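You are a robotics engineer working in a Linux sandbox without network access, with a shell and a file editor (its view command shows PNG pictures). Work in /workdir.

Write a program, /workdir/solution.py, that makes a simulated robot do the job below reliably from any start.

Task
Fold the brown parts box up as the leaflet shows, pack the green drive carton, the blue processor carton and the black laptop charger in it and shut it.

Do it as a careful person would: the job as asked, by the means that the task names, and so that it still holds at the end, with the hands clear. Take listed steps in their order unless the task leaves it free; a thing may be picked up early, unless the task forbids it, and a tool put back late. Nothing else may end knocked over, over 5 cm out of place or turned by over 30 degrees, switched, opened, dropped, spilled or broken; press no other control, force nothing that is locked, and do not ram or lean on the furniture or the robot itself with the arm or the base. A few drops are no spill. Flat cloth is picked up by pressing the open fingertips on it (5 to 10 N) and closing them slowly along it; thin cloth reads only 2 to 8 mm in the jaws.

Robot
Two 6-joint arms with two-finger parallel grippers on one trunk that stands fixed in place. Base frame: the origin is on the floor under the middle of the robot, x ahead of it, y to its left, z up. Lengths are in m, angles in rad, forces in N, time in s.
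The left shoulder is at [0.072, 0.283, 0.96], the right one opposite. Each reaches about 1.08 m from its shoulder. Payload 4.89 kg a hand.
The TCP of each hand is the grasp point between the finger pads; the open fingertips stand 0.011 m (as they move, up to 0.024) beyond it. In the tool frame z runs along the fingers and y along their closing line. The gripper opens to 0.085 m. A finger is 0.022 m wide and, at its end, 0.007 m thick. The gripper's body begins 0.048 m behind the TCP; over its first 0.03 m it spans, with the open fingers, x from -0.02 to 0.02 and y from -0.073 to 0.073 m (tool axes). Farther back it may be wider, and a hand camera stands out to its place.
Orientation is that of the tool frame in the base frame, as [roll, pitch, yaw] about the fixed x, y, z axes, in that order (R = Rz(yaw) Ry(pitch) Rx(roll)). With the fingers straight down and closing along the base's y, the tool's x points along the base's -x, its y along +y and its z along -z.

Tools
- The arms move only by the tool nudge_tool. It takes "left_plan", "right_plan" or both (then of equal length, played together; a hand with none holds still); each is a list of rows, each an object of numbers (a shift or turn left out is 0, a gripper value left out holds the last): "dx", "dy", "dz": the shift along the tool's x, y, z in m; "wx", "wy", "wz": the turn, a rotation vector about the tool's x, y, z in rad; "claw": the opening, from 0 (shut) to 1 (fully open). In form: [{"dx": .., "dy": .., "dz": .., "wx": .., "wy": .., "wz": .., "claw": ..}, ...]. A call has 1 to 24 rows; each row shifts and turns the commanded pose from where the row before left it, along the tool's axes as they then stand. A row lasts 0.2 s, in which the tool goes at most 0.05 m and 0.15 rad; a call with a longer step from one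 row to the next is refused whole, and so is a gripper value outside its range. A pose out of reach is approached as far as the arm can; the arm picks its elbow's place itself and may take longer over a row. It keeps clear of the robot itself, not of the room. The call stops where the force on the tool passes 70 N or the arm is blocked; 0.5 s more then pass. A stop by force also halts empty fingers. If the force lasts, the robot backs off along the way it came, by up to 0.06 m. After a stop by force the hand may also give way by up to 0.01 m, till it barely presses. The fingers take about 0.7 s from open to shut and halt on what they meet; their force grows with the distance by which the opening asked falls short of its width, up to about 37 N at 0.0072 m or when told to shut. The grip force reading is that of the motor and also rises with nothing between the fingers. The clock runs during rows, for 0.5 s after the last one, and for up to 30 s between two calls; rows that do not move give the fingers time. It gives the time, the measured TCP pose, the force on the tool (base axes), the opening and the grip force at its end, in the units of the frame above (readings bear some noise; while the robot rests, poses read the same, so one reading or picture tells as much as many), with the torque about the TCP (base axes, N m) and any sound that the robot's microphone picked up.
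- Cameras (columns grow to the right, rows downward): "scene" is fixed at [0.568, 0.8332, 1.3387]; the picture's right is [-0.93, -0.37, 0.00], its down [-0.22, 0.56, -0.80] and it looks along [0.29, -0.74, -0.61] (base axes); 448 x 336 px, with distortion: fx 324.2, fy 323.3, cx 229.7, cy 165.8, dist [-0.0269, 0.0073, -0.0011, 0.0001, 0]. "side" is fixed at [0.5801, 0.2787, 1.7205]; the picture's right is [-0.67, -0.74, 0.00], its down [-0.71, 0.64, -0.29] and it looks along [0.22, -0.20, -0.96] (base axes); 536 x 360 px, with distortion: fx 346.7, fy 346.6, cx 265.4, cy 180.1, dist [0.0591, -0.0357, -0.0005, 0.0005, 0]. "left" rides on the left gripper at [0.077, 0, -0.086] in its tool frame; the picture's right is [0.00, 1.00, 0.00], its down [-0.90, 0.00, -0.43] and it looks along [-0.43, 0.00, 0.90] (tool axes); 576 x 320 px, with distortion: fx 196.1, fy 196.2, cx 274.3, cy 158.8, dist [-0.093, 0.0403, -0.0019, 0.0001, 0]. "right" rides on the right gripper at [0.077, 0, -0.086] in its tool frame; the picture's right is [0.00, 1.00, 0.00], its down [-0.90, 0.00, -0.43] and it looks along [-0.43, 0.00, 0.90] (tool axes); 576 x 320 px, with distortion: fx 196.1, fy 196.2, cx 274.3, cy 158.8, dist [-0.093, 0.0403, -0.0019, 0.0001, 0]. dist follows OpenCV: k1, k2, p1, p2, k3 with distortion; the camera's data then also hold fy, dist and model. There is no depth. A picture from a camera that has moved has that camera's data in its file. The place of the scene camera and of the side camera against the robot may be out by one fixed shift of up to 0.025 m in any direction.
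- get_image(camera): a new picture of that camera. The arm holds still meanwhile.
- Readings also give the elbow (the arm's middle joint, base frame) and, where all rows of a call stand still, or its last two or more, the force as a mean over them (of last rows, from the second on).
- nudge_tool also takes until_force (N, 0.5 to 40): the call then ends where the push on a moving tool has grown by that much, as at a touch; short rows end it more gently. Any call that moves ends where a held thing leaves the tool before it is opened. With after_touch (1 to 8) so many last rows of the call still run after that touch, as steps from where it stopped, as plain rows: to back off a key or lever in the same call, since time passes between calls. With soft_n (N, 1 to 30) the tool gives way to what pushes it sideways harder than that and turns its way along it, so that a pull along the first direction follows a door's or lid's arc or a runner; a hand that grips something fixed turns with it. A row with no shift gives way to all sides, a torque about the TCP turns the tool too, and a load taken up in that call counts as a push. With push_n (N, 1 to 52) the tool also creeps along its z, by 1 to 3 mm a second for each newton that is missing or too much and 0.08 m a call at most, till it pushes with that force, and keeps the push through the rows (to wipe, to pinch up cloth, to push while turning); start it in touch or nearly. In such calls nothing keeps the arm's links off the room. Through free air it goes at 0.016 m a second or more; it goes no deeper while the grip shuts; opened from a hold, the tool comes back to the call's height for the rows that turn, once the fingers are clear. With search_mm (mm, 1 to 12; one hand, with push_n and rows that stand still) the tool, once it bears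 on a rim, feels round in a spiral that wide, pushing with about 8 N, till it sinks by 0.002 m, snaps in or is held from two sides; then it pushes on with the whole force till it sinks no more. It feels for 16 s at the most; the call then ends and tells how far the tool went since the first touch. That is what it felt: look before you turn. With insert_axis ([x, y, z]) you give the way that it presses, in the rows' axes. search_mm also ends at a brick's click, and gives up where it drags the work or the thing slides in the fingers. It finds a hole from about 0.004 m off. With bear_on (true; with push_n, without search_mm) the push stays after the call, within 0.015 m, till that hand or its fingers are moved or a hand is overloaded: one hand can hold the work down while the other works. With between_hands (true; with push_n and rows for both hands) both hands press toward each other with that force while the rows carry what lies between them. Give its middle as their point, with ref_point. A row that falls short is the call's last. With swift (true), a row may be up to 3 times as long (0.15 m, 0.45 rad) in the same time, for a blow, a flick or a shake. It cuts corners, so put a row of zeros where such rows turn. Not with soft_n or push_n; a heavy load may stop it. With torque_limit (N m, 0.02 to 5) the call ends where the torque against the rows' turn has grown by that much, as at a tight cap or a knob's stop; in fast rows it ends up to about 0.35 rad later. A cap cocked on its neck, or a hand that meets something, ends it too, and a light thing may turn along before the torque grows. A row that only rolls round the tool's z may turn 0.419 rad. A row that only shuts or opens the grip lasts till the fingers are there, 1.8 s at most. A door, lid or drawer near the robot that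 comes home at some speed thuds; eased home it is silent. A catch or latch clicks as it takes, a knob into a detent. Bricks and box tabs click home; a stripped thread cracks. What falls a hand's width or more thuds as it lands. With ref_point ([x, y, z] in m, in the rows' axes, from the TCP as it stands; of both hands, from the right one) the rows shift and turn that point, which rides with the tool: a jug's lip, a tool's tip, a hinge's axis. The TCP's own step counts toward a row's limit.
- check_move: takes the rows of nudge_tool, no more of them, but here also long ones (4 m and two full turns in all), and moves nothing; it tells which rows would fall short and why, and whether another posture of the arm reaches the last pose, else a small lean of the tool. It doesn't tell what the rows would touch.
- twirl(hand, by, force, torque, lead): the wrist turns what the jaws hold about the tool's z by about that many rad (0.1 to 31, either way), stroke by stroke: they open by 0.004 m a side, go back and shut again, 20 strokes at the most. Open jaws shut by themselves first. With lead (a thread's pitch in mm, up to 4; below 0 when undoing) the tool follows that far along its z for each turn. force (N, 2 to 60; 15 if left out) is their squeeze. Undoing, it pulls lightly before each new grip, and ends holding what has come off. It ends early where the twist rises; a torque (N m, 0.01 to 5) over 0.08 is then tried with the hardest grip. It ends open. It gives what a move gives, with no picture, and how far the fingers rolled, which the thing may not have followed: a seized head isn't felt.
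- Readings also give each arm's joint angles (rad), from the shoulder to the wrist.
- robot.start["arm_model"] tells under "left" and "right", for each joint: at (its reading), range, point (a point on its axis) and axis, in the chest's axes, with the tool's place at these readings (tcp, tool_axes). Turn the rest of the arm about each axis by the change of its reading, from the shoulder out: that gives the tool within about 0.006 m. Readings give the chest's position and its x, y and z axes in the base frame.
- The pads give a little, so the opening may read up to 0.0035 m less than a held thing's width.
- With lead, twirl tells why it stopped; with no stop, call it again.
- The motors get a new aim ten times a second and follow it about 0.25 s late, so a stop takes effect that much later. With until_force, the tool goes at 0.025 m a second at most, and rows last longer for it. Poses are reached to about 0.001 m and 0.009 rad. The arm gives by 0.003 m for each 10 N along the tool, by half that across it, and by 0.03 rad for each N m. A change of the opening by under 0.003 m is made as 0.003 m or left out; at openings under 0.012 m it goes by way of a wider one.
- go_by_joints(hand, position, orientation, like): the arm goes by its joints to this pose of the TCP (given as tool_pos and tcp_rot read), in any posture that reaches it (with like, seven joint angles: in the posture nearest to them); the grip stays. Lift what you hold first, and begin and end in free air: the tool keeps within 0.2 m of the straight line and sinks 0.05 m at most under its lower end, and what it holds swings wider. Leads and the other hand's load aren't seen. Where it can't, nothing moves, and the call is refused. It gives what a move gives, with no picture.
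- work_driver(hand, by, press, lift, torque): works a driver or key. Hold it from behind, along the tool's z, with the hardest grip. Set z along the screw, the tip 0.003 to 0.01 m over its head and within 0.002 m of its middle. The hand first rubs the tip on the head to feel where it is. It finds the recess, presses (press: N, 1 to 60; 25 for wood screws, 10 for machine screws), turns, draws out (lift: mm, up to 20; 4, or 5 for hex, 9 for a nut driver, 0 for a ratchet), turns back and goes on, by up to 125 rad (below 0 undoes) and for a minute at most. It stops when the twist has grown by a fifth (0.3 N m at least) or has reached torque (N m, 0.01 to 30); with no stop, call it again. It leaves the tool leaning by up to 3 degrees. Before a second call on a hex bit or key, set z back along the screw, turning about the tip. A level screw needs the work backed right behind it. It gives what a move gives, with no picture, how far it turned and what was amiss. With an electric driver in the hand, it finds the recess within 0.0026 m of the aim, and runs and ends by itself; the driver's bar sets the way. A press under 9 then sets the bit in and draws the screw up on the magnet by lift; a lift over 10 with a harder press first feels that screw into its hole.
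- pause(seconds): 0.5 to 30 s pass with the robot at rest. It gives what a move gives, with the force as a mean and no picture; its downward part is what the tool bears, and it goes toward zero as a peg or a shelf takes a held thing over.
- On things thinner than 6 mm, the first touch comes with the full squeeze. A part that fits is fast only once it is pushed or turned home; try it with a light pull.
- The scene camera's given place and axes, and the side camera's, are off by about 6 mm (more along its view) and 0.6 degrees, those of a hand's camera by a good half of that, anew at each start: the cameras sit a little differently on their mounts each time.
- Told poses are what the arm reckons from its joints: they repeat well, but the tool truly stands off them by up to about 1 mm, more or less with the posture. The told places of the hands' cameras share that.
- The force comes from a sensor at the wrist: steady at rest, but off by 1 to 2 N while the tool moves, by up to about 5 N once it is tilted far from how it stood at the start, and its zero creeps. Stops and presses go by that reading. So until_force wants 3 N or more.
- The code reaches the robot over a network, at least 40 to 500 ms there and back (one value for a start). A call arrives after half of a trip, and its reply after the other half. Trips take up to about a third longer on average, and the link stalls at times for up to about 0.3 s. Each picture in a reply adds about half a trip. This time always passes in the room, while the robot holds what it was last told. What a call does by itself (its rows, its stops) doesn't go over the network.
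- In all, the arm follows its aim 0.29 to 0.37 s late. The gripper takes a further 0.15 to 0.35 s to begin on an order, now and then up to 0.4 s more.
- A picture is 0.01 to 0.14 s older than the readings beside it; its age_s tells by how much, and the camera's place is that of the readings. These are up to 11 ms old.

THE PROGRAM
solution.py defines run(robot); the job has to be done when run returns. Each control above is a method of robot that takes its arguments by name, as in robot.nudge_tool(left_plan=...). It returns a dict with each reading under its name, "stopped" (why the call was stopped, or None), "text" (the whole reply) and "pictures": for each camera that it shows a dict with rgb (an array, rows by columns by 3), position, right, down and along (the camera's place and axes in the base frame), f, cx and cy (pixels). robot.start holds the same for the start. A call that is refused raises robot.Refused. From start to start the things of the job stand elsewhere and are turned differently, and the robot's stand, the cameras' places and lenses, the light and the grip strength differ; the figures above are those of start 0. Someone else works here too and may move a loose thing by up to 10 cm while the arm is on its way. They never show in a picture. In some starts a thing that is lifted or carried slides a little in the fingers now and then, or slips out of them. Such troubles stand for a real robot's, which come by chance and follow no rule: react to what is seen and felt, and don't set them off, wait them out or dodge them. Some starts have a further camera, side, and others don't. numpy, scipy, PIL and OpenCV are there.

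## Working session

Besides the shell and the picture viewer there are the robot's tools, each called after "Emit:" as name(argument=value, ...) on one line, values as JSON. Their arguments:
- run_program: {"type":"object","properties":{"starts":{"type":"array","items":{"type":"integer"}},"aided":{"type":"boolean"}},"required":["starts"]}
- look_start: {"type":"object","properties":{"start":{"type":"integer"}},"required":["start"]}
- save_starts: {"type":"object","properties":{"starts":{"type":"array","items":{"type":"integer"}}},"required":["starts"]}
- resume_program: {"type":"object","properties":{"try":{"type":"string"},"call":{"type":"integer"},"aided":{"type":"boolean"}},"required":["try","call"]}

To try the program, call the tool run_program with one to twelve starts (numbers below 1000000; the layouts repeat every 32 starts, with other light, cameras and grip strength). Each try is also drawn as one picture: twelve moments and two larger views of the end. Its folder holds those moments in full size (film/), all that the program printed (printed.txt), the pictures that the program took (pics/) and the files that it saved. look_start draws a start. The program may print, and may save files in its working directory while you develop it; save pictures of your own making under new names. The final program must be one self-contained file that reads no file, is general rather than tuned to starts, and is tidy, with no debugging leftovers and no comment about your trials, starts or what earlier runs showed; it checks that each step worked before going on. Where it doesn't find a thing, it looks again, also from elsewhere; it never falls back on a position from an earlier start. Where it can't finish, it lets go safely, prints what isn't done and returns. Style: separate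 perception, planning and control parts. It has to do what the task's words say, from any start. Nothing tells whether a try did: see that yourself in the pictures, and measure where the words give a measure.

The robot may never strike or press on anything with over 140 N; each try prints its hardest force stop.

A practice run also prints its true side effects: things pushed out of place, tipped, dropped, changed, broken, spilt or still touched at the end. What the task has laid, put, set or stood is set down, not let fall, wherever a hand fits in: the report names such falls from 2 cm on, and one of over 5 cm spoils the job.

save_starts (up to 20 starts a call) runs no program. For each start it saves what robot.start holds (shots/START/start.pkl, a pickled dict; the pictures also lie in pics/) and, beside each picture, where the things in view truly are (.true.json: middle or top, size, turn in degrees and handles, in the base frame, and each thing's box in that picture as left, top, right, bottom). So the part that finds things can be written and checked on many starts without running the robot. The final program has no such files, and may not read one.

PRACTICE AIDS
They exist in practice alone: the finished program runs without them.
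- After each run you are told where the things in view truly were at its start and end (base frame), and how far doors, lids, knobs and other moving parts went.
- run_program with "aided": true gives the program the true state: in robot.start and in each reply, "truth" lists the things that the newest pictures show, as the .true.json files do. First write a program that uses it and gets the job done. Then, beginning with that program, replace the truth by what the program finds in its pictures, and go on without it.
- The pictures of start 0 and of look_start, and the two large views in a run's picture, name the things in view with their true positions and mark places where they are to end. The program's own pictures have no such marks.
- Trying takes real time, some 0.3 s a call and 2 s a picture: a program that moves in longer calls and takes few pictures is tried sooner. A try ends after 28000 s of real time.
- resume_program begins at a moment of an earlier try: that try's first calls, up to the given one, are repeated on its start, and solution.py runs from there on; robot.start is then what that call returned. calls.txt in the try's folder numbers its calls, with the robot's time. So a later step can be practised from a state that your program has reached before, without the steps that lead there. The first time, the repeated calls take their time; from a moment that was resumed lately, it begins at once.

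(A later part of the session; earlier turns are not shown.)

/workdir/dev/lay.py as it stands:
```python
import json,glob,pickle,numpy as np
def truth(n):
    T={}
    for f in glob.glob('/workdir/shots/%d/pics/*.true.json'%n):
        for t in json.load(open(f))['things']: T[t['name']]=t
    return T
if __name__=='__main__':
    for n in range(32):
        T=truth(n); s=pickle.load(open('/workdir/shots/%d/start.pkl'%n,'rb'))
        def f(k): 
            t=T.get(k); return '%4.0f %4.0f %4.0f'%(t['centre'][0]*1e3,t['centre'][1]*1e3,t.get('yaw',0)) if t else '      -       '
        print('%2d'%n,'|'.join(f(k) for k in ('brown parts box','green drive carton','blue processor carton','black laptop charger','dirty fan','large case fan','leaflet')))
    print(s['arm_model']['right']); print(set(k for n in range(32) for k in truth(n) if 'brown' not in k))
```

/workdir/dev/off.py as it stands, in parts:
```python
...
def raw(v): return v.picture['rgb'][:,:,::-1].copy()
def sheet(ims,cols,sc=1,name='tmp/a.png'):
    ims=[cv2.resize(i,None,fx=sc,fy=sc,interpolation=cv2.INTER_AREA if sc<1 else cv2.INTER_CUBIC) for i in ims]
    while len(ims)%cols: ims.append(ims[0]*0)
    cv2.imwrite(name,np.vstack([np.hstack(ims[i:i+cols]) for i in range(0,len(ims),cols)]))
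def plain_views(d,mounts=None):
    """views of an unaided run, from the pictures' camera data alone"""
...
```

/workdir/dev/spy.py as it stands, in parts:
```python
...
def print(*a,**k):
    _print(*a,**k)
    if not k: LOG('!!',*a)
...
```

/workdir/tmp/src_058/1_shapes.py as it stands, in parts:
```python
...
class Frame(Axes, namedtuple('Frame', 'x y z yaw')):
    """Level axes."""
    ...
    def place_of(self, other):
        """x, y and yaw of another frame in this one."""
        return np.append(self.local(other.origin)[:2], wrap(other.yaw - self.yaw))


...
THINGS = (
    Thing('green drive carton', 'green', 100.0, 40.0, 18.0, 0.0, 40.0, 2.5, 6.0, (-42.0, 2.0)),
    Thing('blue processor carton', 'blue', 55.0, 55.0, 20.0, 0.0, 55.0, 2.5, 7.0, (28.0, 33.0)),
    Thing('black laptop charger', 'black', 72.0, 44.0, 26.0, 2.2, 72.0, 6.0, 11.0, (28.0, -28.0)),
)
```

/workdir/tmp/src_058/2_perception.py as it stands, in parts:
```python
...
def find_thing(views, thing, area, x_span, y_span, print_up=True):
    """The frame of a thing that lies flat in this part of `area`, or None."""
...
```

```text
truly, at the end (base frame, m): brown parts box middle [0.688, 0.112, 0.741], turned 0.0 degrees; green drive carton middle [0.647, 0.113, 0.752], turned 90.0 degrees; brown parts box inside top [0.688, 0.113, 0.743], turned 0.0 degrees; blue processor carton middle [0.718, 0.143, 0.753], turned 90.0 degrees; black laptop charger middle [0.716, 0.081, 0.756], turned 0.0 degrees; brown parts box wall top middle [0.688, 0.038, 0.793], turned to 81.7 degrees (shut 90.0, open 0.0); brown parts box lid flap middle [0.688, 0.046, 0.772], turned to 87.5 degrees (shut 90.0, open 0.0); brown parts box front wall middle [0.687, 0.035, 0.767], turned to 89.5 degrees (shut 90.0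, open 0.0); brown parts box inner wall middle [0.688, 0.042, 0.768], turned to 97.4 degrees (shut 90.0, open 0.0); brown parts box lid middle [0.688, 0.119, 0.793], turned to 92.1 degrees (shut 90.0, open 0.0); brown parts box right front ear middle [0.749, 0.038, 0.767], turned to 89.6 degrees (shut 90.0, open 0.0); brown parts box left front ear middle [0.626, 0.038, 0.767], turned to 89.6 degrees (shut 90.0, open 0.0); brown parts box right lid wing middle [0.774, 0.115, 0.773], turned to 91.5 degrees (shut 90.0, open 0.0); brown parts box left lid wing middle [0.602, 0.116, 0.773], turned to 93.0 degrees (shut 90.0, open 0.0); brown parts box right side middle [0.779, 0.111, 0.767], turned to 90.7 degrees (shut 90.0, open 0.0); brown parts box left side middle [0.596, 0.112, 0.767], turned to 90.7 degrees (shut 90.0, open 0.0)
truly, parts that move: brown parts box left back ear turns from 90 (shut) to 0 (open) degrees: 0 at the start, -48.8 to 165.9 on the way, 89.3 at the end; brown parts box left lid wing turns from 90 (shut) to 0 (open) degrees: 0 at the start, -4.2 to 155.4 on the way, 93 at the end; brown parts box back wall turns from 90 (shut) to 0 (open) degrees: -0 at the start, -0.1 to 90.5 on the way, 90.4 at the end; brown parts box left side turns from 90 (shut) to 0 (open) degrees: 0 at the start, -2.1 to 151.8 on the way, 90.7 at the end; brown parts box lid turns from 90 (shut) to 0 (open) degrees: 0 at the start, -0.8 to 92.2 on the way, 92.1 at the end; brown parts box lid flap turns from 90 (shut) to 0 (open) degrees: 0 at the start, 0 to 137.4 on the way, 87.5 at the end; large fan rotor turns from 0 (shut) to 360 (open) degrees: 0 at the start, 0 to 0 on the way, 0 at the end; brown parts box right back ear turns from 90 (shut) to 0 (open) degrees: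 0 at the start, -60 to 166.7 on the way, 90 at the end
Trying again, as the thing slipped out of the fingers.
The box is folded, packed and shut.

start 508357: the program ran to its end; ended at 1145 s after 474 calls; force stops 0; side effects: none; picture: runs/058_start508357/film.png
truly, at the start (base frame, m): brown parts box middle [0.77, 0.124, 0.741], turned -157.0 degrees; green drive carton middle [0.811, -0.252, 0.749], turned 66.0 degrees; brown parts box inside top [0.77, 0.122, 0.743], turned -157.0 degrees; blue processor carton middle [0.674, -0.224, 0.75], turned 155.0 degrees; black laptop charger middle [0.956, -0.229, 0.753], turned 14.0 degrees; brown parts box right front ear middle [0.622, 0.172, 0.741], turned to -0.0 degrees (shut 90.0, open 0.0); brown parts box right side middle [0.662, 0.078, 0.741], turned to 0.0 degrees (shut 90.0, open 0.0); brown parts box wall top middle [0.718, 0.244, 0.741], turned to -0.0 degrees (shut 90.0, open 0.0); brown parts box inner wall middle [0.707, 0.271, 0.741], turned to -0.0 degrees (shut 90.0, open 0.0); brown parts box front wall middle [0.73, 0.218, 0.741], turned to -0.0 degrees (shut 90.0, open 0.0); brown parts box right back ear middle [0.702, -0.016, 0.741], turned to 0.0 degrees (shut 90.0, open 0.0); dirty fan middle [0.66, 0.46, 0.752], turned -90.0 degrees; brown parts box right lid wing middle [0.751, -0.104, 0.741], turned to 0.0 degrees (shut 90.0, open 0.0); brown parts box back wall middle [0.81, 0.03, 0.741], turned to -0.0 degrees (shut 90.0, open 0.0); brown parts box left front ear middle [0.837, 0.264, 0.741], turned to -0.0 degrees (shut 90.0, open 0.0)
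truly, at the end (base frame, m): brown parts box middle [0.635, 0.056, 0.741], turned -2.0 degrees; green drive carton middle [0.592, 0.06, 0.752], turned 88.0 degrees; brown parts box inside top [0.635, 0.057, 0.743], turned -2.0 degrees; blue processor carton middle [0.66, -0.056, 0.75], turned 173.0 degrees; black laptop charger middle [0.956, -0.229, 0.753], turned 14.0 degrees; brown parts box wall top middle [0.633, -0.018, 0.793], turned to 81.0 degrees (shut 90.0, open 0.0); brown parts box front wall middle [0.633, -0.021, 0.767], turned to 89.5 degrees (shut 90.0, open 0.0); brown parts box inner wall middle [0.633, -0.014, 0.768], turned to 98.1 degrees (shut 90.0, open 0.0); brown parts box right front ear middle [0.695, -0.02, 0.767], turned to 89.6 degrees (shut 90.0, open 0.0); brown parts box left front ear middle [0.571, -0.016, 0.767], turned to 89.6 degrees (shut 90.0, open 0.0); brown parts box lid flap middle [0.641, 0.285, 0.868], turned to 81.4 degrees (shut 90.0, open 0.0); brown parts box right side middle [0.726, 0.053, 0.767], turned to 90.6 degrees (shut 90.0, open 0.0); brown parts box left side middle [0.544, 0.058, 0.767], turned to 90.6 degrees (shut 90.0, open 0.0); brown parts box right back ear middle [0.7, 0.127, 0.767], turned to 89.8 degrees (shut 90.0, open 0.0); brown parts box lid middle [0.64, 0.234, 0.81], turned to -0.4 degrees (shut 90.0, open 0.0); dirty fan middle [0.66, 0.46, 0.752], turned -90.0 degrees
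truly, parts that move: brown parts box right front ear turns from 90 (shut) to 0 (open) degrees: -0 at the start, -48.9 to 165.3 on the way, 89.6 at the end; brown parts box right side turns from 90 (shut) to 0 (open) degrees: 0 at the start, 0 to 151.9 on the way, 90.6 at the end; brown parts box wall top turns from 90 (shut) to 0 (open) degrees: -0 at the start, -0 to 98.7 on the way, 81 at the end; brown parts box inner wall turns from 90 (shut) to 0 (open) degrees: -0 at the start, -0 to 112 on the way, 98.1 at the end; brown parts box front wall turns from 90 (shut) to 0 (open) degrees: -0 at the start, -0.1 to 90.7 on the way, 89.5 at the end; brown parts box right back ear turns from 90 (shut) to 0 (open) degrees: 0 at the start, -48.9 to 166.4 on the way, 89.8 at the end; brown parts box right lid wing turns from 90 (shut) to 0 (open) degrees: 0 at the start, 0 to 151.4 on the way, 90.5 at the end; brown parts box back wall turns from 90 (shut) to 0 (open) degrees: -0 at the start, -0 to 85.5 on the way, 34 at the end
Trying again, as the thing slipped out of the fingers.
Trying again, as the blue processor carton cannot be had.
Trying again, as the blue processor carton cannot be had.
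Trying again, as the blue processor carton cannot be had.
Trying again, as the blue processor carton cannot be had.
Stopped, as the blue processor carton cannot be had. Not done: pack the blue processor carton; pack the black laptop charger; push the box fully onto the bench; shut the lid.

start 314101: the program ran to its end; ended at 838 s after 317 calls; force stops 0; side effects: none; picture: runs/058_start314101/film.png
truly, at the start (base frame, m): brown parts box middle [0.793, 0.161, 0.741], turned 19.0 degrees; green drive carton middle [0.781, -0.126, 0.749], turned -12.0 degrees; brown parts box inside top [0.792, 0.163, 0.743], turned 19.0 degrees; blue processor carton middle [0.66, -0.139, 0.75], turned 172.0 degrees; black laptop charger middle [0.935, -0.133, 0.753], turned -94.0 degrees; brown parts box left back ear middle [0.649, 0.219, 0.741], turned to 0.0 degrees (shut 90.0, open 0.0); brown parts box left side middle [0.682, 0.123, 0.741], turned to 0.0 degrees (shut 90.0, open 0.0); brown parts box back wall middle [0.759, 0.258, 0.741], turned to -0.0 degrees (shut 90.0, open 0.0); brown parts box left lid wing middle [0.626, 0.318, 0.741], turned to 0.0 degrees (shut 90.0, open 0.0); brown parts box lid middle [0.728, 0.35, 0.741], turned to 0.0 degrees (shut 90.0, open 0.0); large fan rotor middle [0.91, -0.38, 0.961], turned to 0.0 degrees (shut 0.0, open 360.0); large case fan middle [0.91, -0.38, 0.96], turned -90.0 degrees; brown parts box left front ear middle [0.716, 0.026, 0.741], turned to -0.0 degrees (shut 90.0, open 0.0); brown parts box front wall middle [0.826, 0.065, 0.741], turned to -0.0 degrees (shut 90.0, open 0.0); brown parts box right back ear middle [0.87, 0.296, 0.741], turned to 0.0 degrees (shut 90.0,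 open 0.0); brown parts box lid flap middle [0.697, 0.437, 0.741], turned to 0.0 degrees (shut 90.0, open 0.0)
truly, at the end (base frame, m): brown parts box middle [0.686, 0.109, 0.741], turned 0.0 degrees; green drive carton middle [0.645, 0.112, 0.752], turned 90.0 degrees; brown parts box inside top [0.686, 0.11, 0.743], turned 0.0 degrees; blue processor carton middle [0.715, 0.143, 0.753], turned 180.0 degrees; black laptop charger middle [0.715, 0.081, 0.756], turned 0.0 degrees; brown parts box wall top middle [0.686, 0.035, 0.793], turned to 81.8 degrees (shut 90.0, open 0.0); brown parts box lid flap middle [0.686, 0.044, 0.772], turned to 87.6 degrees (shut 90.0, open 0.0); brown parts box front wall middle [0.686, 0.032, 0.767], turned to 89.5 degrees (shut 90.0, open 0.0); brown parts box inner wall middle [0.686, 0.039, 0.768], turned to 97.3 degrees (shut 90.0, open 0.0); brown parts box lid middle [0.686, 0.116, 0.793], turned to 92.0 degrees (shut 90.0, open 0.0); brown parts box left front ear middle [0.624, 0.036, 0.767], turned to 89.6 degrees (shut 90.0, open 0.0); brown parts box right front ear middle [0.748, 0.035, 0.767], turned to 89.6 degrees (shut 90.0, open 0.0); brown parts box left lid wing middle [0.6, 0.113, 0.774], turned to 93.0 degrees (shut 90.0, open 0.0); brown parts box right lid wing middle [0.773, 0.112, 0.774], turned to 90.5 degrees (shut 90.0, open 0.0); brown parts box right side middle [0.777, 0.108, 0.767], turned to 90.6 degrees (shut 90.0, open 0.0); brown parts box left side middle [0.594, 0.109, 0.767], turned to 90.2 degrees (shut 90.0, open 0.0)
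truly, parts that move: brown parts box left back ear turns from 90 (shut) to 0 (open) degrees: 0 at the start, -43.8 to 166.7 on the way, 89.9 at the end; brown parts box left side turns from 90 (shut) to 0 (open) degrees: 0 at the start, -1.7 to 150.4 on the way, 90.2 at the end; brown parts box back wall turns from 90 (shut) to 0 (open) degrees: -0 at the start, -0 to 90.5 on the way, 90 at the end; brown parts box left lid wing turns from 90 (shut) to 0 (open) degrees: 0 at the start, -4.2 to 155.4 on the way, 93 at the end; brown parts box lid turns from 90 (shut) to 0 (open) degrees: 0 at the start, -0.8 to 92.2 on the way, 92 at the end; large fan rotor turns from 0 (shut) to 360 (open) degrees: 0 at the start, 0 to 0 on the way, 0 at the end; brown parts box left front ear turns from 90 (shut) to 0 (open) degrees: -0 at the start, -43.8 to 162 on the way, 89.6 at the end; brown parts box front wall turns from 90 (shut) to 0 (open) degrees: -0 at the start, -0 to 90.7 on the way, 89.5 at the end
The box is folded, packed and shut.

start 285422: the program ran to its end; ended at 839 s after 346 calls; force stops 0; side effects: none; picture: runs/058_start285422/film.png
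truly, at the start (base frame, m): brown parts box middle [0.803, 0.161, 0.741], turned 6.0 degrees; green drive carton middle [0.856, -0.132, 0.749], turned -117.0 degrees; brown parts box inside top [0.803, 0.162, 0.743], turned 6.0 degrees; blue processor carton middle [0.647, -0.114, 0.75], turned 74.0 degrees; black laptop charger middle [0.959, -0.03, 0.753], turned -175.0 degrees; brown parts box left lid wing middle [0.677, 0.351, 0.741], turned to 0.0 degrees (shut 90.0, open 0.0); brown parts box left back ear middle [0.677, 0.25, 0.741], turned to 0.0 degrees (shut 90.0, open 0.0); brown parts box lid middle [0.783, 0.359, 0.741], turned to 0.0 degrees (shut 90.0, open 0.0); brown parts box lid flap middle [0.774, 0.451, 0.741], turned to 0.0 degrees (shut 90.0, open 0.0); dirty fan middle [0.66, 0.56, 0.752], turned -90.0 degrees; brown parts box back wall middle [0.793, 0.262, 0.741], turned to -0.0 degrees (shut 90.0, open 0.0); large fan rotor middle [0.91, -0.38, 0.961], turned to 0.0 degrees (shut 0.0, open 360.0); large case fan middle [0.91, -0.38, 0.96], turned -90.0 degrees; brown parts box left front ear middle [0.697, 0.047, 0.741], turned to -0.0 degrees (shut 90.0, open 0.0); brown parts box left side middle [0.687, 0.149, 0.741], turned to 0.0 degrees (shut 90.0, open 0.0); knurled thumb nut middle [0.755, 0.685, 0.841], turned -90.0 degrees
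truly, at the end (base frame, m): brown parts box middle [0.686, 0.112, 0.741], turned 0.0 degrees; green drive carton middle [0.646, 0.115, 0.752], turned -91.0 degrees; brown parts box inside top [0.686, 0.113, 0.743], turned 0.0 degrees; blue processor carton middle [0.717, 0.143, 0.753], turned 90.0 degrees; black laptop charger middle [0.714, 0.083, 0.756], turned 179.0 degrees; brown parts box wall top middle [0.686, 0.038, 0.793], turned to 80.3 degrees (shut 90.0, open 0.0); brown parts box lid flap middle [0.686, 0.046, 0.772], turned to 87.5 degrees (shut 90.0, open 0.0); brown parts box front wall middle [0.686, 0.035, 0.767], turned to 89.5 degrees (shut 90.0, open 0.0); brown parts box inner wall middle [0.686, 0.042, 0.769], turned to 98.8 degrees (shut 90.0, open 0.0); brown parts box lid middle [0.686, 0.119, 0.793], turned to 92.2 degrees (shut 90.0, open 0.0); brown parts box right front ear middle [0.748, 0.038, 0.767], turned to 89.6 degrees (shut 90.0, open 0.0); brown parts box left front ear middle [0.624, 0.039, 0.767], turned to 89.6 degrees (shut 90.0, open 0.0); brown parts box right lid wing middle [0.773, 0.115, 0.773], turned to 92.2 degrees (shut 90.0, open 0.0); brown parts box left lid wing middle [0.6, 0.116, 0.773], turned to 92.1 degrees (shut 90.0, open 0.0); brown parts box right side middle [0.778, 0.111, 0.767], turned to 90.6 degrees (shut 90.0, open 0.0); brown parts box left side middle [0.595, 0.112, 0.767], turned to 90.2 degrees (shut 90.0, open 0.0)
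truly, parts that move: brown parts box left lid wing turns from 90 (shut) to 0 (open) degrees: 0 at the start, -4 to 153.9 on the way, 92.1 at the end; brown parts box left back ear turns from 90 (shut) to 0 (open) degrees: 0 at the start, -43 to 165.4 on the way, 89.5 at the end; brown parts box lid turns from 90 (shut) to 0 (open) degrees: 0 at the start, -0.8 to 92.2 on the way, 92.2 at the end; brown parts box lid flap turns from 90 (shut) to 0 (open) degrees: 0 at the start, 0 to 137 on the way, 87.5 at the end; brown parts box back wall turns from 90 (shut) to 0 (open) degrees: -0 at the start, -0.1 to 90.5 on the way, 90.4 at the end; large fan rotor turns from 0 (shut) to 360 (open) degrees: 0 at the start, 0 to 0 on the way, 0 at the end; brown parts box left front ear turns from 90 (shut) to 0 (open) degrees: -0 at the start, -43.1 to 161.9 on the way, 89.6 at the end; brown parts box left side turns from 90 (shut) to 0 (open) degrees: 0 at the start, -2.1 to 150.2 on the way, 90.2 at the end
The box is folded, packed and shut.

start 774568: the program ran to its end; ended at 872 s after 331 calls; force stops 0; side effects: none; picture: runs/058_start774568/film.png
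truly, at the start (base frame, m): brown parts box middle [0.759, 0.095, 0.741], turned 4.0 degrees; green drive carton middle [0.734, -0.165, 0.749], turned 125.0 degrees; brown parts box inside top [0.759, 0.097, 0.743], turned 4.0 degrees; blue processor carton middle [0.622, -0.131, 0.75], turned -50.0 degrees; black laptop charger middle [0.9, -0.135, 0.753], turned 53.0 degrees; large fan rotor middle [0.91, -0.38, 0.961], turned to 0.0 degrees (shut 0.0, open 360.0); large case fan middle [0.91, -0.38, 0.96], turned -90.0 degrees; brown parts box left back ear middle [0.634, 0.188, 0.741], turned to 0.0 degrees (shut 90.0, open 0.0); brown parts box inner wall middle [0.771, -0.064, 0.741], turned to -0.0 degrees (shut 90.0, open 0.0); brown parts box left front ear middle [0.65, -0.016, 0.741], turned to -0.0 degrees (shut 90.0, open 0.0); brown parts box left lid wing middle [0.637, 0.289, 0.741], turned to 0.0 degrees (shut 90.0, open 0.0); brown parts box left side middle [0.642, 0.086, 0.741], turned to 0.0 degrees (shut 90.0, open 0.0); brown parts box wall top middle [0.769, -0.035, 0.741], turned to -0.0 degrees (shut 90.0, open 0.0); brown parts box back wall middle [0.751, 0.197, 0.741], turned to -0.0 degrees (shut 90.0, open 0.0); brown parts box front wall middle [0.767, -0.007, 0.741], turned to -0.0 degrees (shut 90.0, open 0.0); brown parts box lid middle [0.743, 0.294, 0.741], turned to 0.0 degrees (shut 90.0, open 0.0)
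truly, at the end (base frame, m): brown parts box middle [0.685, 0.108, 0.741], turned -1.0 degrees; green drive carton middle [0.642, 0.11, 0.752], turned -91.0 degrees; brown parts box inside top [0.685, 0.11, 0.743], turned -1.0 degrees; blue processor carton middle [0.713, 0.14, 0.753], turned -1.0 degrees; black laptop charger middle [0.712, 0.082, 0.756], turned 0.0 degrees; brown parts box wall top middle [0.684, 0.035, 0.793], turned to 81.7 degrees (shut 90.0, open 0.0); brown parts box lid flap middle [0.684, 0.043, 0.772], turned to 87.5 degrees (shut 90.0, open 0.0); brown parts box front wall middle [0.684, 0.032, 0.767], turned to 89.5 degrees (shut 90.0, open 0.0); brown parts box inner wall middle [0.684, 0.039, 0.768], turned to 97.4 degrees (shut 90.0, open 0.0); brown parts box lid middle [0.685, 0.116, 0.793], turned to 92.1 degrees (shut 90.0, open 0.0); brown parts box left front ear middle [0.623, 0.036, 0.767], turned to 89.6 degrees (shut 90.0, open 0.0); brown parts box right front ear middle [0.746, 0.034, 0.767], turned to 89.6 degrees (shut 90.0, open 0.0); brown parts box left lid wing middle [0.599, 0.113, 0.773], turned to 92.8 degrees (shut 90.0, open 0.0); brown parts box right lid wing middle [0.772, 0.111, 0.773], turned to 91.2 degrees (shut 90.0, open 0.0); brown parts box left side middle [0.594, 0.109, 0.767], turned to 90.9 degrees (shut 90.0, open 0.0); brown parts box right side middle [0.776, 0.107, 0.767], turned to 90.4 degrees (shut 90.0, open 0.0)
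truly, parts that move: large fan rotor turns from 0 (shut) to 360 (open) degrees: 0 at the start, 0 to 0 on the way, 0 at the end; brown parts box left back ear turns from 90 (shut) to 0 (open) degrees: 0 at the start, -47.3 to 164.9 on the way, 90 at the end; brown parts box inner wall turns from 90 (shut) to 0 (open) degrees: -0 at the start, -0 to 107.2 on the way, 97.4 at the end; brown parts box left front ear turns from 90 (shut) to 0 (open) degrees: -0 at the start, -47.3 to 163.2 on the way, 89.6 at the end; brown parts box left lid wing turns from 90 (shut) to 0 (open) degrees: 0 at the start, -4.6 to 155 on the way, 92.8 at the end; brown parts box left side turns from 90 (shut) to 0 (open) degrees: 0 at the start, -1.4 to 151.4 on the way, 90.9 at the end; brown parts box wall top turns from 90 (shut) to 0 (open) degrees: -0 at the start, -0 to 98.6 on the way, 81.7 at the end; brown parts box back wall turns from 90 (shut) to 0 (open) degrees: -0 at the start, -0 to 90.5 on the way, 90.3 at the end
Trying again, as the fingers don't get round the blue processor carton.
The box is folded, packed and shut.
```

```bash
cd /workdir; grep -n -i -E "truth|spy|LOG\(" solution.py | cut -c1-140; d=runs/058_start508357; awk '{printf "%s:%s ", $1, substr($4,1,1)}' $d/calls.txt | cut -c1450-; echo; ls $d/pics | grep png | tail -75 | tr '\n' ' '; grep -n "^def plan_grasp" -B28 -A62 dev/src/3_planning.py
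```

```text
264:        red, green, blue = np.moveaxis(np.log(cv2.GaussianBlur(self.rgb, (0, 0), 0.7)), -1, 0)
583:    logs = np.log(cv2.GaussianBlur(view.rgb, (0, 0), 0.7))
:n 261:n 262:n 263:n 264:n 265:n 266:n 267:n 268:n 269:p 270:n 271:n 272:n 273:g 274:n 275:n 276:g 277:g 278:n 279:n 280:n 281:n 282:n 283:n 284:n 285:n 286:n 287:g 288:g 289:n 290:n 291:g 292:n 293:n 294:g 295:n 296:n 297:n 298:n 299:n 300:n 301:n 302:n 303:n 304:g 305:n 306:g 307:n 308:n 309:n 310:n 311:n 312:n 313:n 314:n 315:n 316:n 317:g 318:n 319:n 320:g 321:n 322:g 323:n 324:n 325:n 326:n 327:n 328:n 329:n 330:n 331:g 332:g 333:n 334:n 335:g 336:n 337:g 338:n 339:g 340:n 341:g 342:n 343:n 344:g 345:n 346:g 347:n 348:n 349:g 350:n 351:g 352:n 353:n 354:g 355:n 356:g 357:n 358:n 359:g 360:n 361:g 362:n 363:n 364:n 365:g 366:g 367:n 368:n 369:g 370:n 371:n 372:g 373:n 374:g 375:n 376:n 377:g 378:n 379:g 380:n 381:n 382:g 383:n 384:g 385:n 386:n 387:g 388:n 389:g 390:n 391:n 392:n 393:g 394:g 395:n 396:n 397:g 398:n 399:n 400:g 401:n 402:g 403:n 404:n 405:g 406:n 407:g 408:n 409:n 410:g 411:n 412:g 413:n 414:n 415:g 416:n 417:g 418:n 419:n 420:n 421:g 422:g 423:n 424:n 425:g 426:n 427:n 428:g 429:n 430:g 431:n 432:n 433:g 434:n 435:g 436:n 437:n 438:g 439:n 440:g 441:n 442:n 443:g 444:n 445:g 446:n 447:n 448:n 449:g 450:g 451:n 452:n 453:g 454:n 455:n 456:g 457:n 458:g 459:n 460:n 461:g 462:n 463:g 464:n 465:n 466:g 467:n 468:g 469:n 470:n 471:g 472:n 473:g 474:n 

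256_left.png 257_right.png 270_left.png 287_left.png 300_left.png 318_left.png 322_left.png 323_right.png 333_left.png 334_right.png 337_right.png 341_right.png 351_right.png 353_right.png 365_right.png 368_right.png 370_right.png 379_left.png 380_right.png 383_right.png 386_right.png 388_right.png 390_right.png 393_right.png 395_right.png 398_right.png 400_right.png 404_right.png 406_right.png 409_right.png 411_right.png 415_left.png 416_right.png 419_right.png 422_right.png 425_right.png 428_right.png 430_right.png 433_right.png 435_right.png 438_right.png 440_right.png 444_left.png 445_right.png 449_right.png 452_right.png 454_right.png 457_right.png 459_right.png 462_right.png 464_right.png 468_right.png 470_right.png 474_left.png 475_right.png 478_right.png 481_right.png 483_right.png 486_right.png 488_right.png 491_right.png 494_right.png 497_right.png 499_right.png 503_left.png 504_right.png 507_right.png 510_right.png 512_right.png 515_right.png 518_right.png 521_right.png 523_right.png 526_right.png 528_right.png 234-        gaps.append(np.min(np.linalg.norm(np.maximum(beyond, 0), axis=1) + np.minimum(beyond.max(1), 0)))
235-    return min(gaps)
236-
237-
238-def in_tray(box, frame):
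239-    x, y, _ = box.local(frame.origin)
240-    return abs(x) < HALF_WIDTH and abs(y) < HALF_DEPTH
241-
242-
243-def berth_of(thing, box):
244-    """The frame of the grasp with which the thing is set into the tray."""
245-    return box.child(*thing.berth, 90, CARD)
246-
247-
248-def well_packed(thing, box, frame):
249-    """Whether the thing lies clear of where the lid's wings and flap go, and of the berths yet to be filled."""
250-    outline = frame.world(along_outline(thing.corners, 3.0)[0])
251-    berths = [(berth_of(other, box).child(0, 0, other.grip_yaw), other.corners)
252-              for other in THINGS[THINGS.index(thing) + 1:]]
253-    x, y, _ = box.local(outline).T
254-    return abs(x).max() < 83 and y.min() > -60 and y.max() < 74 and room_for(outline, berths) > 3
255-
256-
257-def holding(thing):
258-    """The hand with the thing between its fingers, in the frame of a grasp."""
259-    return Way(thing.grip_height * UP, attitude(), thing.grip, thing.grip - thing.squeeze)
260-
261-
262:def plan_grasp(arm, bench, thing, frame, obstacles, margin=0.0):
263-    """The best upright grasp of the thing, or None."""
264-    options = []
265-    for yaw in thing.grip_yaw + np.arange(0.0, 360.0, thing.period):
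266-        hand = frame.child(0, 0, yaw)
267-        for gap in np.minimum(thing.grip + np.array([20.0, 11.0]), FULL_GAP):
268-            ways = [Way([0, 0, z], attitude(), gap) for z in (thing.grip_height, 85)]
269-            fingers = np.vstack([along_outline(rectangle(-FLANK, FLANK, side * gap / 2, side * (gap / 2 + 10)), 5.0)[0]
270-                                 for side in (-1, 1)])
271-            room = room_for(hand.world(fingers), obstacles)
272-            if room > 3 + margin and arm.leeway(bench, hand, ways) > margin:
273-                options.append((min(room, 10) + gap / 4 - abs(wrap(hand.yaw - bench.yaw - 60)) / 60, Grasp(hand, gap)))
274-    return max(options, default=(0, None))[1]
275-
276-
277-def drawing_attitude(arm, bench, tips, solids):
278-    """The most upright attitude in which the shut fingers can touch these points in the bench's frame, or None."""
279-    leans, bearings, yaws = (15, 25, 35, 45, 52, 56, 60, 65), (180, 150, 165, 210, 142), (-90, -125, 130)
280-    for lean, toward, yaw in itertools.product(leans, bearings, yaws):
281-        ways = [Way(tip, attitude(yaw, lean, toward)) for tip in tips]
282-        if (arm.leeway(bench, bench, ways + [way.moved(70 * UP) for way in ways]) > 5
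283-                and room_for(np.vstack([finger_points(bench, way) for way in ways]), solids) > 3):
284-            return ways[0].turn
285-    return None
286-
287-
288-def plan_fetch(arm, bench, box, thing, frame, obstacles, solids):
289-    """Where a fingertip can draw the thing so that it can be grasped, and the hand's attitude; or None."""
290-    start = bench.place_of(frame)
291-    if drawing_attitude(arm, bench, [np.append(start[:2], thing.height)], solids) is None:
292-        return None
293-    outline = along_outline(thing.corners, 10.0)[0]
294-    least = min(room_for(frame.world(outline), obstacles) - 1.0, 6.0)
295-    spots = np.array(list(itertools.product(np.arange(55.0, 330.0, 15), np.arange(60.0, 480.0, 15))))
296-    spots = spots[np.argsort(np.linalg.norm(spots - start[:2], axis=1))]
297-    for margin, spot in itertools.product((18.0, 6.0), spots):
298-        goal = bench.child(*spot, start[2])
299-        if box.local(goal.origin)[1] > 0 or room_for(goal.world(outline), obstacles) < margin:
300-            continue
301-        if plan_grasp(arm, bench, thing, goal, obstacles, margin) is None:
302-            continue
303-        path = np.linspace(start[:2], spot, 12)
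304-        if room_for(np.vstack([bench.child(*place, start[2]).world(outline) for place in path]), obstacles) < least:
305-            continue
306-        turn = drawing_attitude(arm, bench, [np.append(place, thing.height) for place in path[[0, 4, 8, -1]]], solids)
307-        if turn is not None:
308-            return goal, turn
309-    return None
310-
311-
312-def level_under(pose, bench):
313-    """The level frame on the bench under a pose."""
314-    return Frame(*pose.origin[:2], bench.z, np.degrees(np.arctan2(pose.turn[1, 0], pose.turn[0, 0])))
315-
316-
317-def grasp_axes(thing, middle):
318-    """Ways to set the fingers across a block that lies any way: the width gripped, and axes whose z is the way out."""
319-    for across, upward in itertools.permutations(range(3), 2):
320-        y, along_edge = middle.turn[:, across], middle.turn[:, upward] * np.sign(middle.turn[2, upward])
321-        for z, sign in itertools.product((along_edge, UP - y[2] * y), (1, -1)):
322-            if thing.size[across] < FULL_GAP - 10 and z[2] > 0.72 * np.linalg.norm(z):
323-                z = z / np.linalg.norm(z)
324-                yield thing.size[across], np.c_[np.cross(sign * y, z), sign * y, z]
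```

```bash
cd /workdir; grep -n "^def find_thing" -B75 -A32 dev/src/2_perception.py | cut -d- -f2- | cut -c1-125; sed -n 12,60p dev/off.py
```

```text
    """How well this hinge's bend, and ever smaller ones, explain the views.

    The room's floor is brown too, so card has to be warmer than the ground round the box.
    """
    least = -38 if name.endswith(' ear') else -8        # ears that aren't folded splay outward
    shapes = [{**bends, name: angle} for angle in np.arange(bends[name] + 15, least, -15)]
    signs = {}
    for view in views:
        ground = view.ground_warmth([hull for shape in shapes for hull in box_hulls(view, frame, shape)])
        signs[view] = view.card_signs(np.minimum(ground + 0.08, 0.38))
    return [card_cover(signs, frame, shape) for shape in shapes]


def looks_bent(views, frame, bends, name):
    """Whether no much smaller bend of this hinge explains the views better."""
    scores = bend_scores(views, frame, bends, name)
    return max(scores[:3]) > max(scores) - 60


def calibrate(groups, mounts):
    """Corrects the cameras' `mounts` from groups of views, each of the flat blank at rest in one place."""
    sides = list(mounts)
    frames = [frame for frame, _ in groups]
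    for reach in (6, 3, 2):
        marks = [[mark_outline(view, frame, {}, reach) for view in views] for frame, (_, views) in zip(frames, groups)]

        def state(values):
            trial = {id(mounts[side]): values[6 * i:6 * i + 6] * MOUNT_SPREAD for i, side in enumerate(sides)}
            steps = values[6 * len(sides):].reshape(-1, 3)
            return trial, [frame.child(*step) for frame, step in zip(frames, steps)]

        def misfit(values):
            trial, placed = state(values)
            return np.concatenate([each.weight * mark_errors(each, frame, {}, trial[id(each.view.mount)])
                                   for frame, group in zip(placed, marks) for each in group]
                                  + [values[:6 * len(sides)] / 2])

        start = np.concatenate([mounts[side] / MOUNT_SPREAD for side in sides] + [np.zeros(3 * len(frames))])
        trial, frames = state(least_squares(misfit, start, loss='soft_l1', f_scale=0.4, max_nfev=25).x)
        for mount in mounts.values():
            mount[:] = trial[id(mount)]
    return frames


def colour_evidence(view, colour, lettering, gloss):
    """For each pixel, from -1 to 1, whether it shows a carton of this colour. What may be glare counts by `gloss`."""
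    colours = view.colours
    mask = cv2.morphologyEx(np.uint8(colours[colour]), cv2.MORPH_CLOSE, disc(lettering))
    patches = cv2.findContours(mask, cv2.RETR_EXTERNAL, cv2.CHAIN_APPROX_SIMPLE)[0]
    mask = draw_hulls(view.shape, [np.float32(patch[:, 0]) for patch in patches])
    glare = cv2.morphologyEx(np.uint8(colours['glare'] & (colour == 'green')), cv2.MORPH_CLOSE, disc(lettering))
    return np.select([mask > 0, glare > 0, colours['bench'] | colours['card']], [1, gloss, -1], -0.4)


def dark_evidence(view, lettering):
    """The same for a black thing: a broad patch that is darker and greyer than the ground round it."""
    def square(letters):
        return np.ones((letters * lettering | 1,) * 2, np.uint8)

    logs = np.log(cv2.GaussianBlur(view.rgb, (0, 0), 0.7))
    shade = (logs.max(2) + 1.8 * np.ptp(logs, axis=2)) * view.free
    shade = np.float32(cv2.medianBlur(np.uint8(80 * np.clip(shade + 3, 0, 3)), 2 * lettering + 3)) / 80 - 3
    ground = cv2.morphologyEx(shade, cv2.MORPH_CLOSE, square(9))
    patch = cv2.erode(cv2.morphologyEx(shade, cv2.MORPH_CLOSE, square(3)), square(6))
    level = np.minimum(np.minimum((2 * patch + ground) / 3, ground - 0.2), -0.45)
    return np.clip((level - shade) / 0.08, -1, 1)


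def thing_evidence(view, thing, gloss=-0.05):
    lettering = int(np.clip(8 * view.picture['f'] / (view.place[2] - BENCH_HEIGHT), 4, 12))
    if thing.colour == 'black':
        return np.float32(dark_evidence(view, lettering) * view.free)
    return np.float32(colour_evidence(view, thing.colour, lettering, gloss) * view.free)


389:def find_thing(views, thing, area, x_span, y_span, print_up=True):
    """The frame of a thing that lies flat in this part of `area`, or None."""
    grid = plan_grid(area, x_span, y_span, thing.height * 0.75)
    found = []
    for view, gloss in itertools.product(views, (-0.4, 0.8) if thing.colour == 'green' else (0.0,)):
        evidence = thing_evidence(view, thing, gloss)
        plan = sample(evidence, view.project(grid))
        for _ in range(3):
            score, row, column, yaw = match_shape(plan, [thing.corners], np.arange(0.0, thing.period, 10))
            if score < 0.25:
                break
            quality, frame = fit_thing(view, thing, evidence, Frame(*grid[row, column, :2], area.z, area.yaw + yaw))
            if thing.colour != 'black' or not print_up or shows_print(view, thing, frame):
                found.append((quality, frame))
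            cv2.circle(plan, (int(column), int(row)), 7, -1, cv2.FILLED)
    quality, frame = max(found, default=(0.0, None))
    return frame if quality > 0.6 else None


class Cutout:
    """The evidence round a block in one view, three times as fine as the picture."""

    def __init__(self, view, thing, evidence, room):
        self.view, self.block = view, thing.block - thing.rounding * np.sign(thing.block)
        pixels = view.project(room)
        self.corner = np.floor(pixels.min(0)) - 16
        self.shape = np.int32(np.minimum(np.ptp(pixels, axis=0), 300) + 32)[::-1]
        grid = np.dstack(np.meshgrid(*[(np.arange(3 * count) - 1) / 3 for count in self.shape[::-1]])) + self.corner
        self.evidence, self.free = sample(evidence, grid), sample(view.free, grid)

    def cover(self, middle):
        return draw_hulls(self.shape, [self.view.project(middle.world(self.block)) - self.corner], 3)

    def one(n,l,p):
        assert p.endswith(l['side']); c=json.load(open(p+'.json')); c['rgb']=cv2.imread(p+'.png')[:,:,::-1].copy()
        v=View(c,mounts[l['side']] if mounts else np.array(l['mount']),np.array(l['tcp']),np.array(l['turn']),l['gap']); v.side=l['side']; v.n=int(n); return v
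    for (n,l),p in zip(L.items(),fs): out[int(n)]=partial(one,n,l,p)
    return out
def classes(v):
    im=np.zeros(v.shape+(3,),np.uint8)+60
    for k,c in dict(bench=(255,255,255),card=(40,120,200),green=(0,255,0),blue=(255,0,0)).items(): im[v.colours[k]]=c
    im[v.free<.5]=(90,0,90); return im
def raw(v): return v.picture['rgb'][:,:,::-1].copy()
def sheet(ims,cols,sc=1,name='tmp/a.png'):
    ims=[cv2.resize(i,None,fx=sc,fy=sc,interpolation=cv2.INTER_AREA if sc<1 else cv2.INTER_CUBIC) for i in ims]
    while len(ims)%cols: ims.append(ims[0]*0)
    cv2.imwrite(name,np.vstack([np.hstack(ims[i:i+cols]) for i in range(0,len(ims),cols)]))
def plain_views(d,mounts=None):
    """views of an unaided run, from the pictures' camera data alone"""
    out=Lazy(); M=mounts or {'left':np.zeros(6),'right':np.zeros(6)}
    A=np.array([[0,1,0],[-0.90,0,-0.43],[-0.43,0,0.90]]); A/=np.linalg.norm(A,axis=1)[:,None]
    def one(p):
        c=json.load(open(p+'.json')); c['rgb']=cv2.imread(p+'.png')[:,:,::-1].copy(); side=p.split('_')[-1]
        turn=np.array([c['right'],c['down'],c['along']]).T@A
        v=View(c,M[side],1000*np.array(c['position'])-turn@CAMERA,turn,85.); v.side=side; return v
    for f in sorted(glob.glob('runs/'+d+'/pics/*.png')):
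        n=int(f.split('/')[-1].split('_')[0])
        if n: out[n]=partial(one,f[:-4])
    return out
```

```bash
cd /workdir; cat > tmp/g2.py <<'E'
exec(open('/workdir/dev/off.py').read())
V=plain_views('058_start508357'); blue=THINGS[1]
last=Frame(660,-56,740.5,173)
ns=[383,386,388,390,393,395,398,400,404,406,409,411]
ims=[]
for n in ns:
    v=V[n]; f=find_thing([v],blue,last,(-140,140),(-140,140),print_up=False)
    print(n,v.place.round(), None if f is None else (last.place_of(f)))
    im=raw(v); cv2.putText(im,str(n),(5,20),0,.6,(0,0,255),2); ims.append(im)
sheet(ims[3:9],3,.75)
E
python3 tmp/g2.py
```

```text
383 [634. -72. 988.] [ 3.  -2.   0.5]
386 [634.  87. 988.] None
388 [571. -18. 988.] [ 1.5  1.5 -0.5]
390 [740. -20. 987.] [ 3.5  2.  -0.5]
393 [630.  22. 938.] [-1.   7.  -0.5]
395 [ 652. -141.  927.] [ 2.  0. -1.]
398 [631.  21. 937.] [-1.   7.5  0. ]
400 [ 652. -142.  926.] [ 2.   0.5 -0.5]
404 [630.  22. 938.] [-1.   7.5 -1. ]
406 [ 649. -142.  927.] [ 2.   0.  -0.5]
409 [630.  22. 936.] [-0.5  8.   0. ]
411 [ 652. -143.  926.] [ 2.  0. -1.]
```

View /workdir/tmp/a.png

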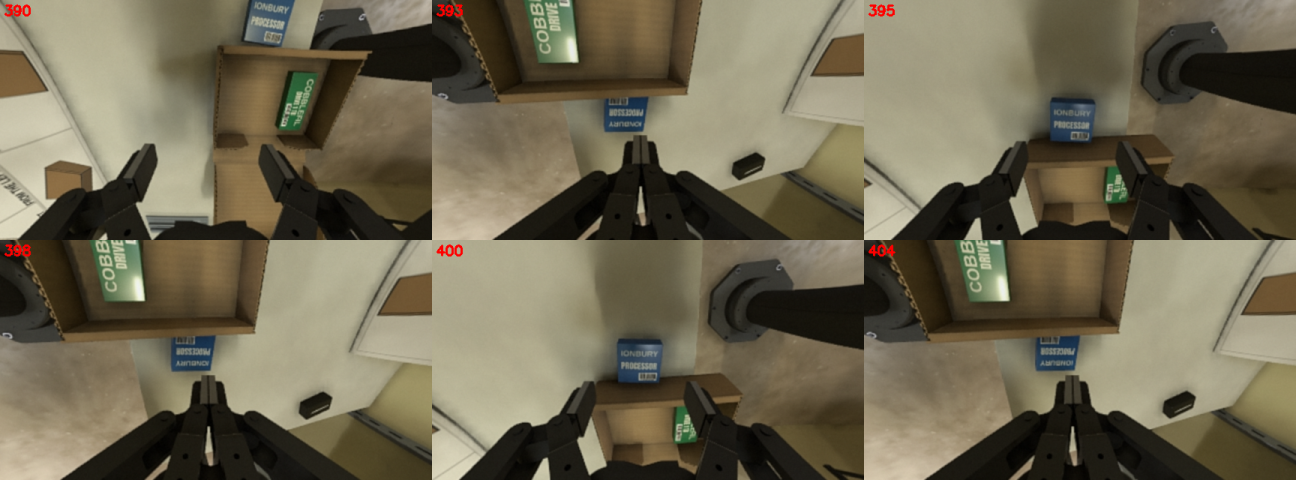

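```bash
cd /workdir; sed -n 1,150p dev/src/2_perception.py
```

```text
# ======================================================================================
# Perception
# ======================================================================================

BENCH_HEIGHT = 740.0        # first guess; the height is then felt with the fingertips
CELL = 4.0                  # of the plan view
CARD_BLUE_TO_RED = 0.66     # of card, against the bench's white
DARK = -1.05                # log brightness, against the bench's white
MOUNT_SPREAD = np.array([3.0] * 3 + [np.radians(0.4)] * 3)
SPRINGY = ('floor', 'near side', 'far side', 'front', 'back', 'lid', 'near wing', 'far wing')

# Edge points of the box that were found in a view: the panel and flat place of each,
# where it was seen, the edge's normal in the picture and how much it counts.
Marks = namedtuple('Marks', 'view panel flat seen normal weight')
BoxFit = namedtuple('BoxFit', 'frame bends marks')


def sample(image, pixels):
    """The image's values at these pixels; 0 outside it."""
    pixels = np.asarray(pixels, np.float32)
    flat = pixels.reshape(-1, pixels.shape[-2], 2)
    values = cv2.remap(image, flat, None, cv2.INTER_LINEAR, borderMode=cv2.BORDER_CONSTANT)
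    return values.reshape(pixels.shape[:-1] + image.shape[2:])


def draw_hulls(shape, point_sets, scale=1.0):
    """A mask of the convex hulls of sets of pixels."""
    mask = np.zeros((int(shape[0] * scale), int(shape[1] * scale)), np.uint8)
    for pixels in point_sets:
        pixels = np.clip((pixels + 0.5) * scale - 0.5, -8000, 8000)
        cv2.fillConvexPoly(mask, cv2.convexHull(np.int32(np.round(pixels * 16))), 1, shift=4)
    return mask


def disc(radius):
    return cv2.getStructuringElement(cv2.MORPH_ELLIPSE, (2 * radius + 1, 2 * radius + 1))


class View:
    """A hand camera's picture. `mount` is how far that camera sits off its told place."""

    def __init__(self, picture, mount, tcp, turn, gap):
        self.picture, self.mount = picture, mount
        self.place = 1000 * np.array(picture['position'])
        self.axes = np.array([picture['right'], picture['down'], picture['along']], float)
        rgb = np.asarray(picture['rgb'], np.float32) + 4
        self.shape = rgb.shape[:2]
        self.free = 1 - np.float32(cv2.dilate(self.hand_mask(tcp, turn, gap), disc(4)))
        self.free[:2] = self.free[-2:] = self.free[:, :2] = self.free[:, -2:] = 0
        self.rgb = rgb / self.bench_white(rgb)
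        self.uncard = self.rgb[..., 2] - CARD_BLUE_TO_RED * self.rgb[..., 0]
        red, green, blue = np.moveaxis(np.log(cv2.GaussianBlur(self.rgb, (0, 0), 0.7)), -1, 0)
        bright, warm, leafy = (red + green + blue) / 3, red - blue, green - (red + blue) / 2
        self.colours = {
            'bench': (bright > -0.36) & (warm > -0.13) & (warm < 0.2) & (abs(leafy) < 0.07),
            'card': (warm > 0.27) & (bright > -1.3) & (leafy < 0.16),
            'shaded card': (warm > 0.5) & (bright > -1.9) & (leafy < 0.2),
            'green': (green - red > 0.17) & (green - blue > 0.07) & (bright > -2.4),
            'blue': (warm < -0.22) & (blue - green > 0.03) & (bright > -2.4),
            'glare': ((warm < -0.08) | ((leafy > 0.07) & (warm < 0.25))) & (bright > -1.2),
        }
        self.bright, self.warm = bright, warm

    def card_signs(self, least_warmth=0.0):
        """For each pixel: 1 if it shows card, -1 if it does not, 0 if it is too dark to tell."""
        card = (self.colours['card'] & (self.warm > least_warmth)) | self.colours['shaded card']
        return np.where(card, 1, np.float32(self.bright < DARK) - 1) * self.free

    def ground_warmth(self, hulls):
        """For each pixel, the warmth of the nearest ground outside these outlines."""
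        ground = self.free * (self.bright > DARK) * (1 - cv2.dilate(draw_hulls(self.shape, hulls), disc(3)))
        return cv2.GaussianBlur(self.warm * ground, (0, 0), 12) / (cv2.GaussianBlur(ground, (0, 0), 12) + 1e-3)

    def hand_mask(self, tcp, turn, gap):
        parts = [np.array(list(itertools.product((-38, 38), (-26, 26), (-90, -58))))]
        for sections in (finger_sections(gap, -1), finger_sections(gap, 1)):
            parts += [np.vstack(sections[:2]), np.vstack(sections[1:])]
        return draw_hulls(self.shape, [self.project(tcp + part @ turn.T) for part in parts])

    def bench_white(self, rgb):
        """The colour of the bench top: that of the brightest wide patch at the bench's height."""
        x, y = np.meshgrid(np.arange(540.0, 980.0, 6), np.arange(-360.0, 700.0, 6))
        pixels = self.project(np.dstack([x, y, np.full_like(x, BENCH_HEIGHT)]))
        colours = sample(cv2.blur(rgb, (5, 5)), pixels)[sample(self.free, pixels) > 0.99]
        if len(colours) < 100:
            colours = rgb.reshape(-1, 3)
        return np.median(colours[colours[:, 2] >= np.percentile(colours[:, 2], 88)], axis=0)

    def project(self, points, mount=None):
        mount = self.mount if mount is None else mount
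        local = (points - self.place) @ self.axes.T - mount[:3]
        local = local @ Rotation.from_rotvec(mount[3:]).as_matrix()
        depth = np.maximum(local[..., 2], 1.0)
        x, y = np.clip(local[..., 0] / depth, -3, 3), np.clip(local[..., 1] / depth, -3, 3)
        lens = self.picture
        k1, k2, p1, p2, k3 = lens.get('dist', (0.0,) * 5)
        r2 = x * x + y * y
        radial = 1 + r2 * (k1 + r2 * (k2 + r2 * k3))
        u = x * radial + 2 * p1 * x * y + p2 * (r2 + 2 * x * x)
        v = y * radial + 2 * p2 * x * y + p1 * (r2 + 2 * y * y)
        return np.stack([lens['f'] * u + lens['cx'], lens.get('fy', lens['f']) * v + lens['cy']], -1)

    def shows(self, colour, points):
        """For each point: 1 where it has this colour, -1 where it has not, 0 where it isn't in view."""
        pixels = self.project(points)
        return (2 * sample(np.float32(self.colours[colour]), pixels) - 1) * (sample(self.free, pixels) > 0.99)

    def normals(self, points, directions):
        """The pixels of points on edges, and the edges' normals in the picture."""
        pixels = self.project(points)
        along = self.project(points + directions) - pixels
        along /= np.maximum(np.linalg.norm(along, axis=1, keepdims=True), 1e-9)
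        return pixels, along[:, ::-1] * [1, -1]

    def find_steps(self, signal, pixels, normals, reach):
        """Searches along each normal for where `signal` steps up.

        Gives the pixel, the step's height (0 where there is none) and the level below it.
        """
        spans = np.arange(-reach - 3, reach + 3.1, 0.5)
        lines = pixels[:, None] + spans[:, None] * normals[:, None]
        aside = normals[:, None, ::-1] * [1, -1]
        profile = np.mean([sample(signal, lines + k * aside) for k in (-1.5, 0, 1.5)], axis=0)
        windows = np.lib.stride_tricks.sliding_window_view(profile, 13, axis=1)
        free = np.lib.stride_tricks.sliding_window_view(sample(self.free, lines), 13, axis=1).min(2) > 0.99
        slope = (windows[..., 7:10].mean(2) - windows[..., 3:6].mean(2)) * free
        rows, best = np.arange(len(pixels)), np.argmax(slope * (1 - 0.4 * abs(spans[6:-6]) / reach), axis=1)
        window = windows[rows, best]
        low, high = window[:, :3].mean(1), window[:, -3:].mean(1)
        height = np.where(free[rows, best], np.maximum(high - low, 0), 0)
        share = np.clip((window[:, 2:-2] - low[:, None]) / np.maximum(height, 1e-3)[:, None], 0, 1)
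        offset = spans[6:-6][best] + 0.5 * (4.5 - share.sum(1))
        return pixels + offset[:, None] * normals, height, low


def plan_grid(frame, x_span, y_span, z=0.0):
    x, y = np.meshgrid(np.arange(*x_span, CELL), np.arange(*y_span, CELL), indexing='ij')
    return frame.world(np.dstack([x, y, np.full_like(x, z)]))


def match_shape(evidence, polygons, yaws):
    """The best match of a flat shape in a plan view: share of the full score, row, column, yaw."""
    half = int(max(np.linalg.norm(corners, axis=1).max() for corners in polygons) / CELL) + 5
    padded = np.pad(np.float32(evidence), half)
    best = (-np.inf, 0, 0, 0.0)
    for yaw in yaws:
        turned = [(np.array(corners) @ about(UP, yaw)[:2, :2].T)[:, ::-1] / CELL + half for corners in polygons]
        shape = draw_hulls((2 * half + 1,) * 2, turned)
```

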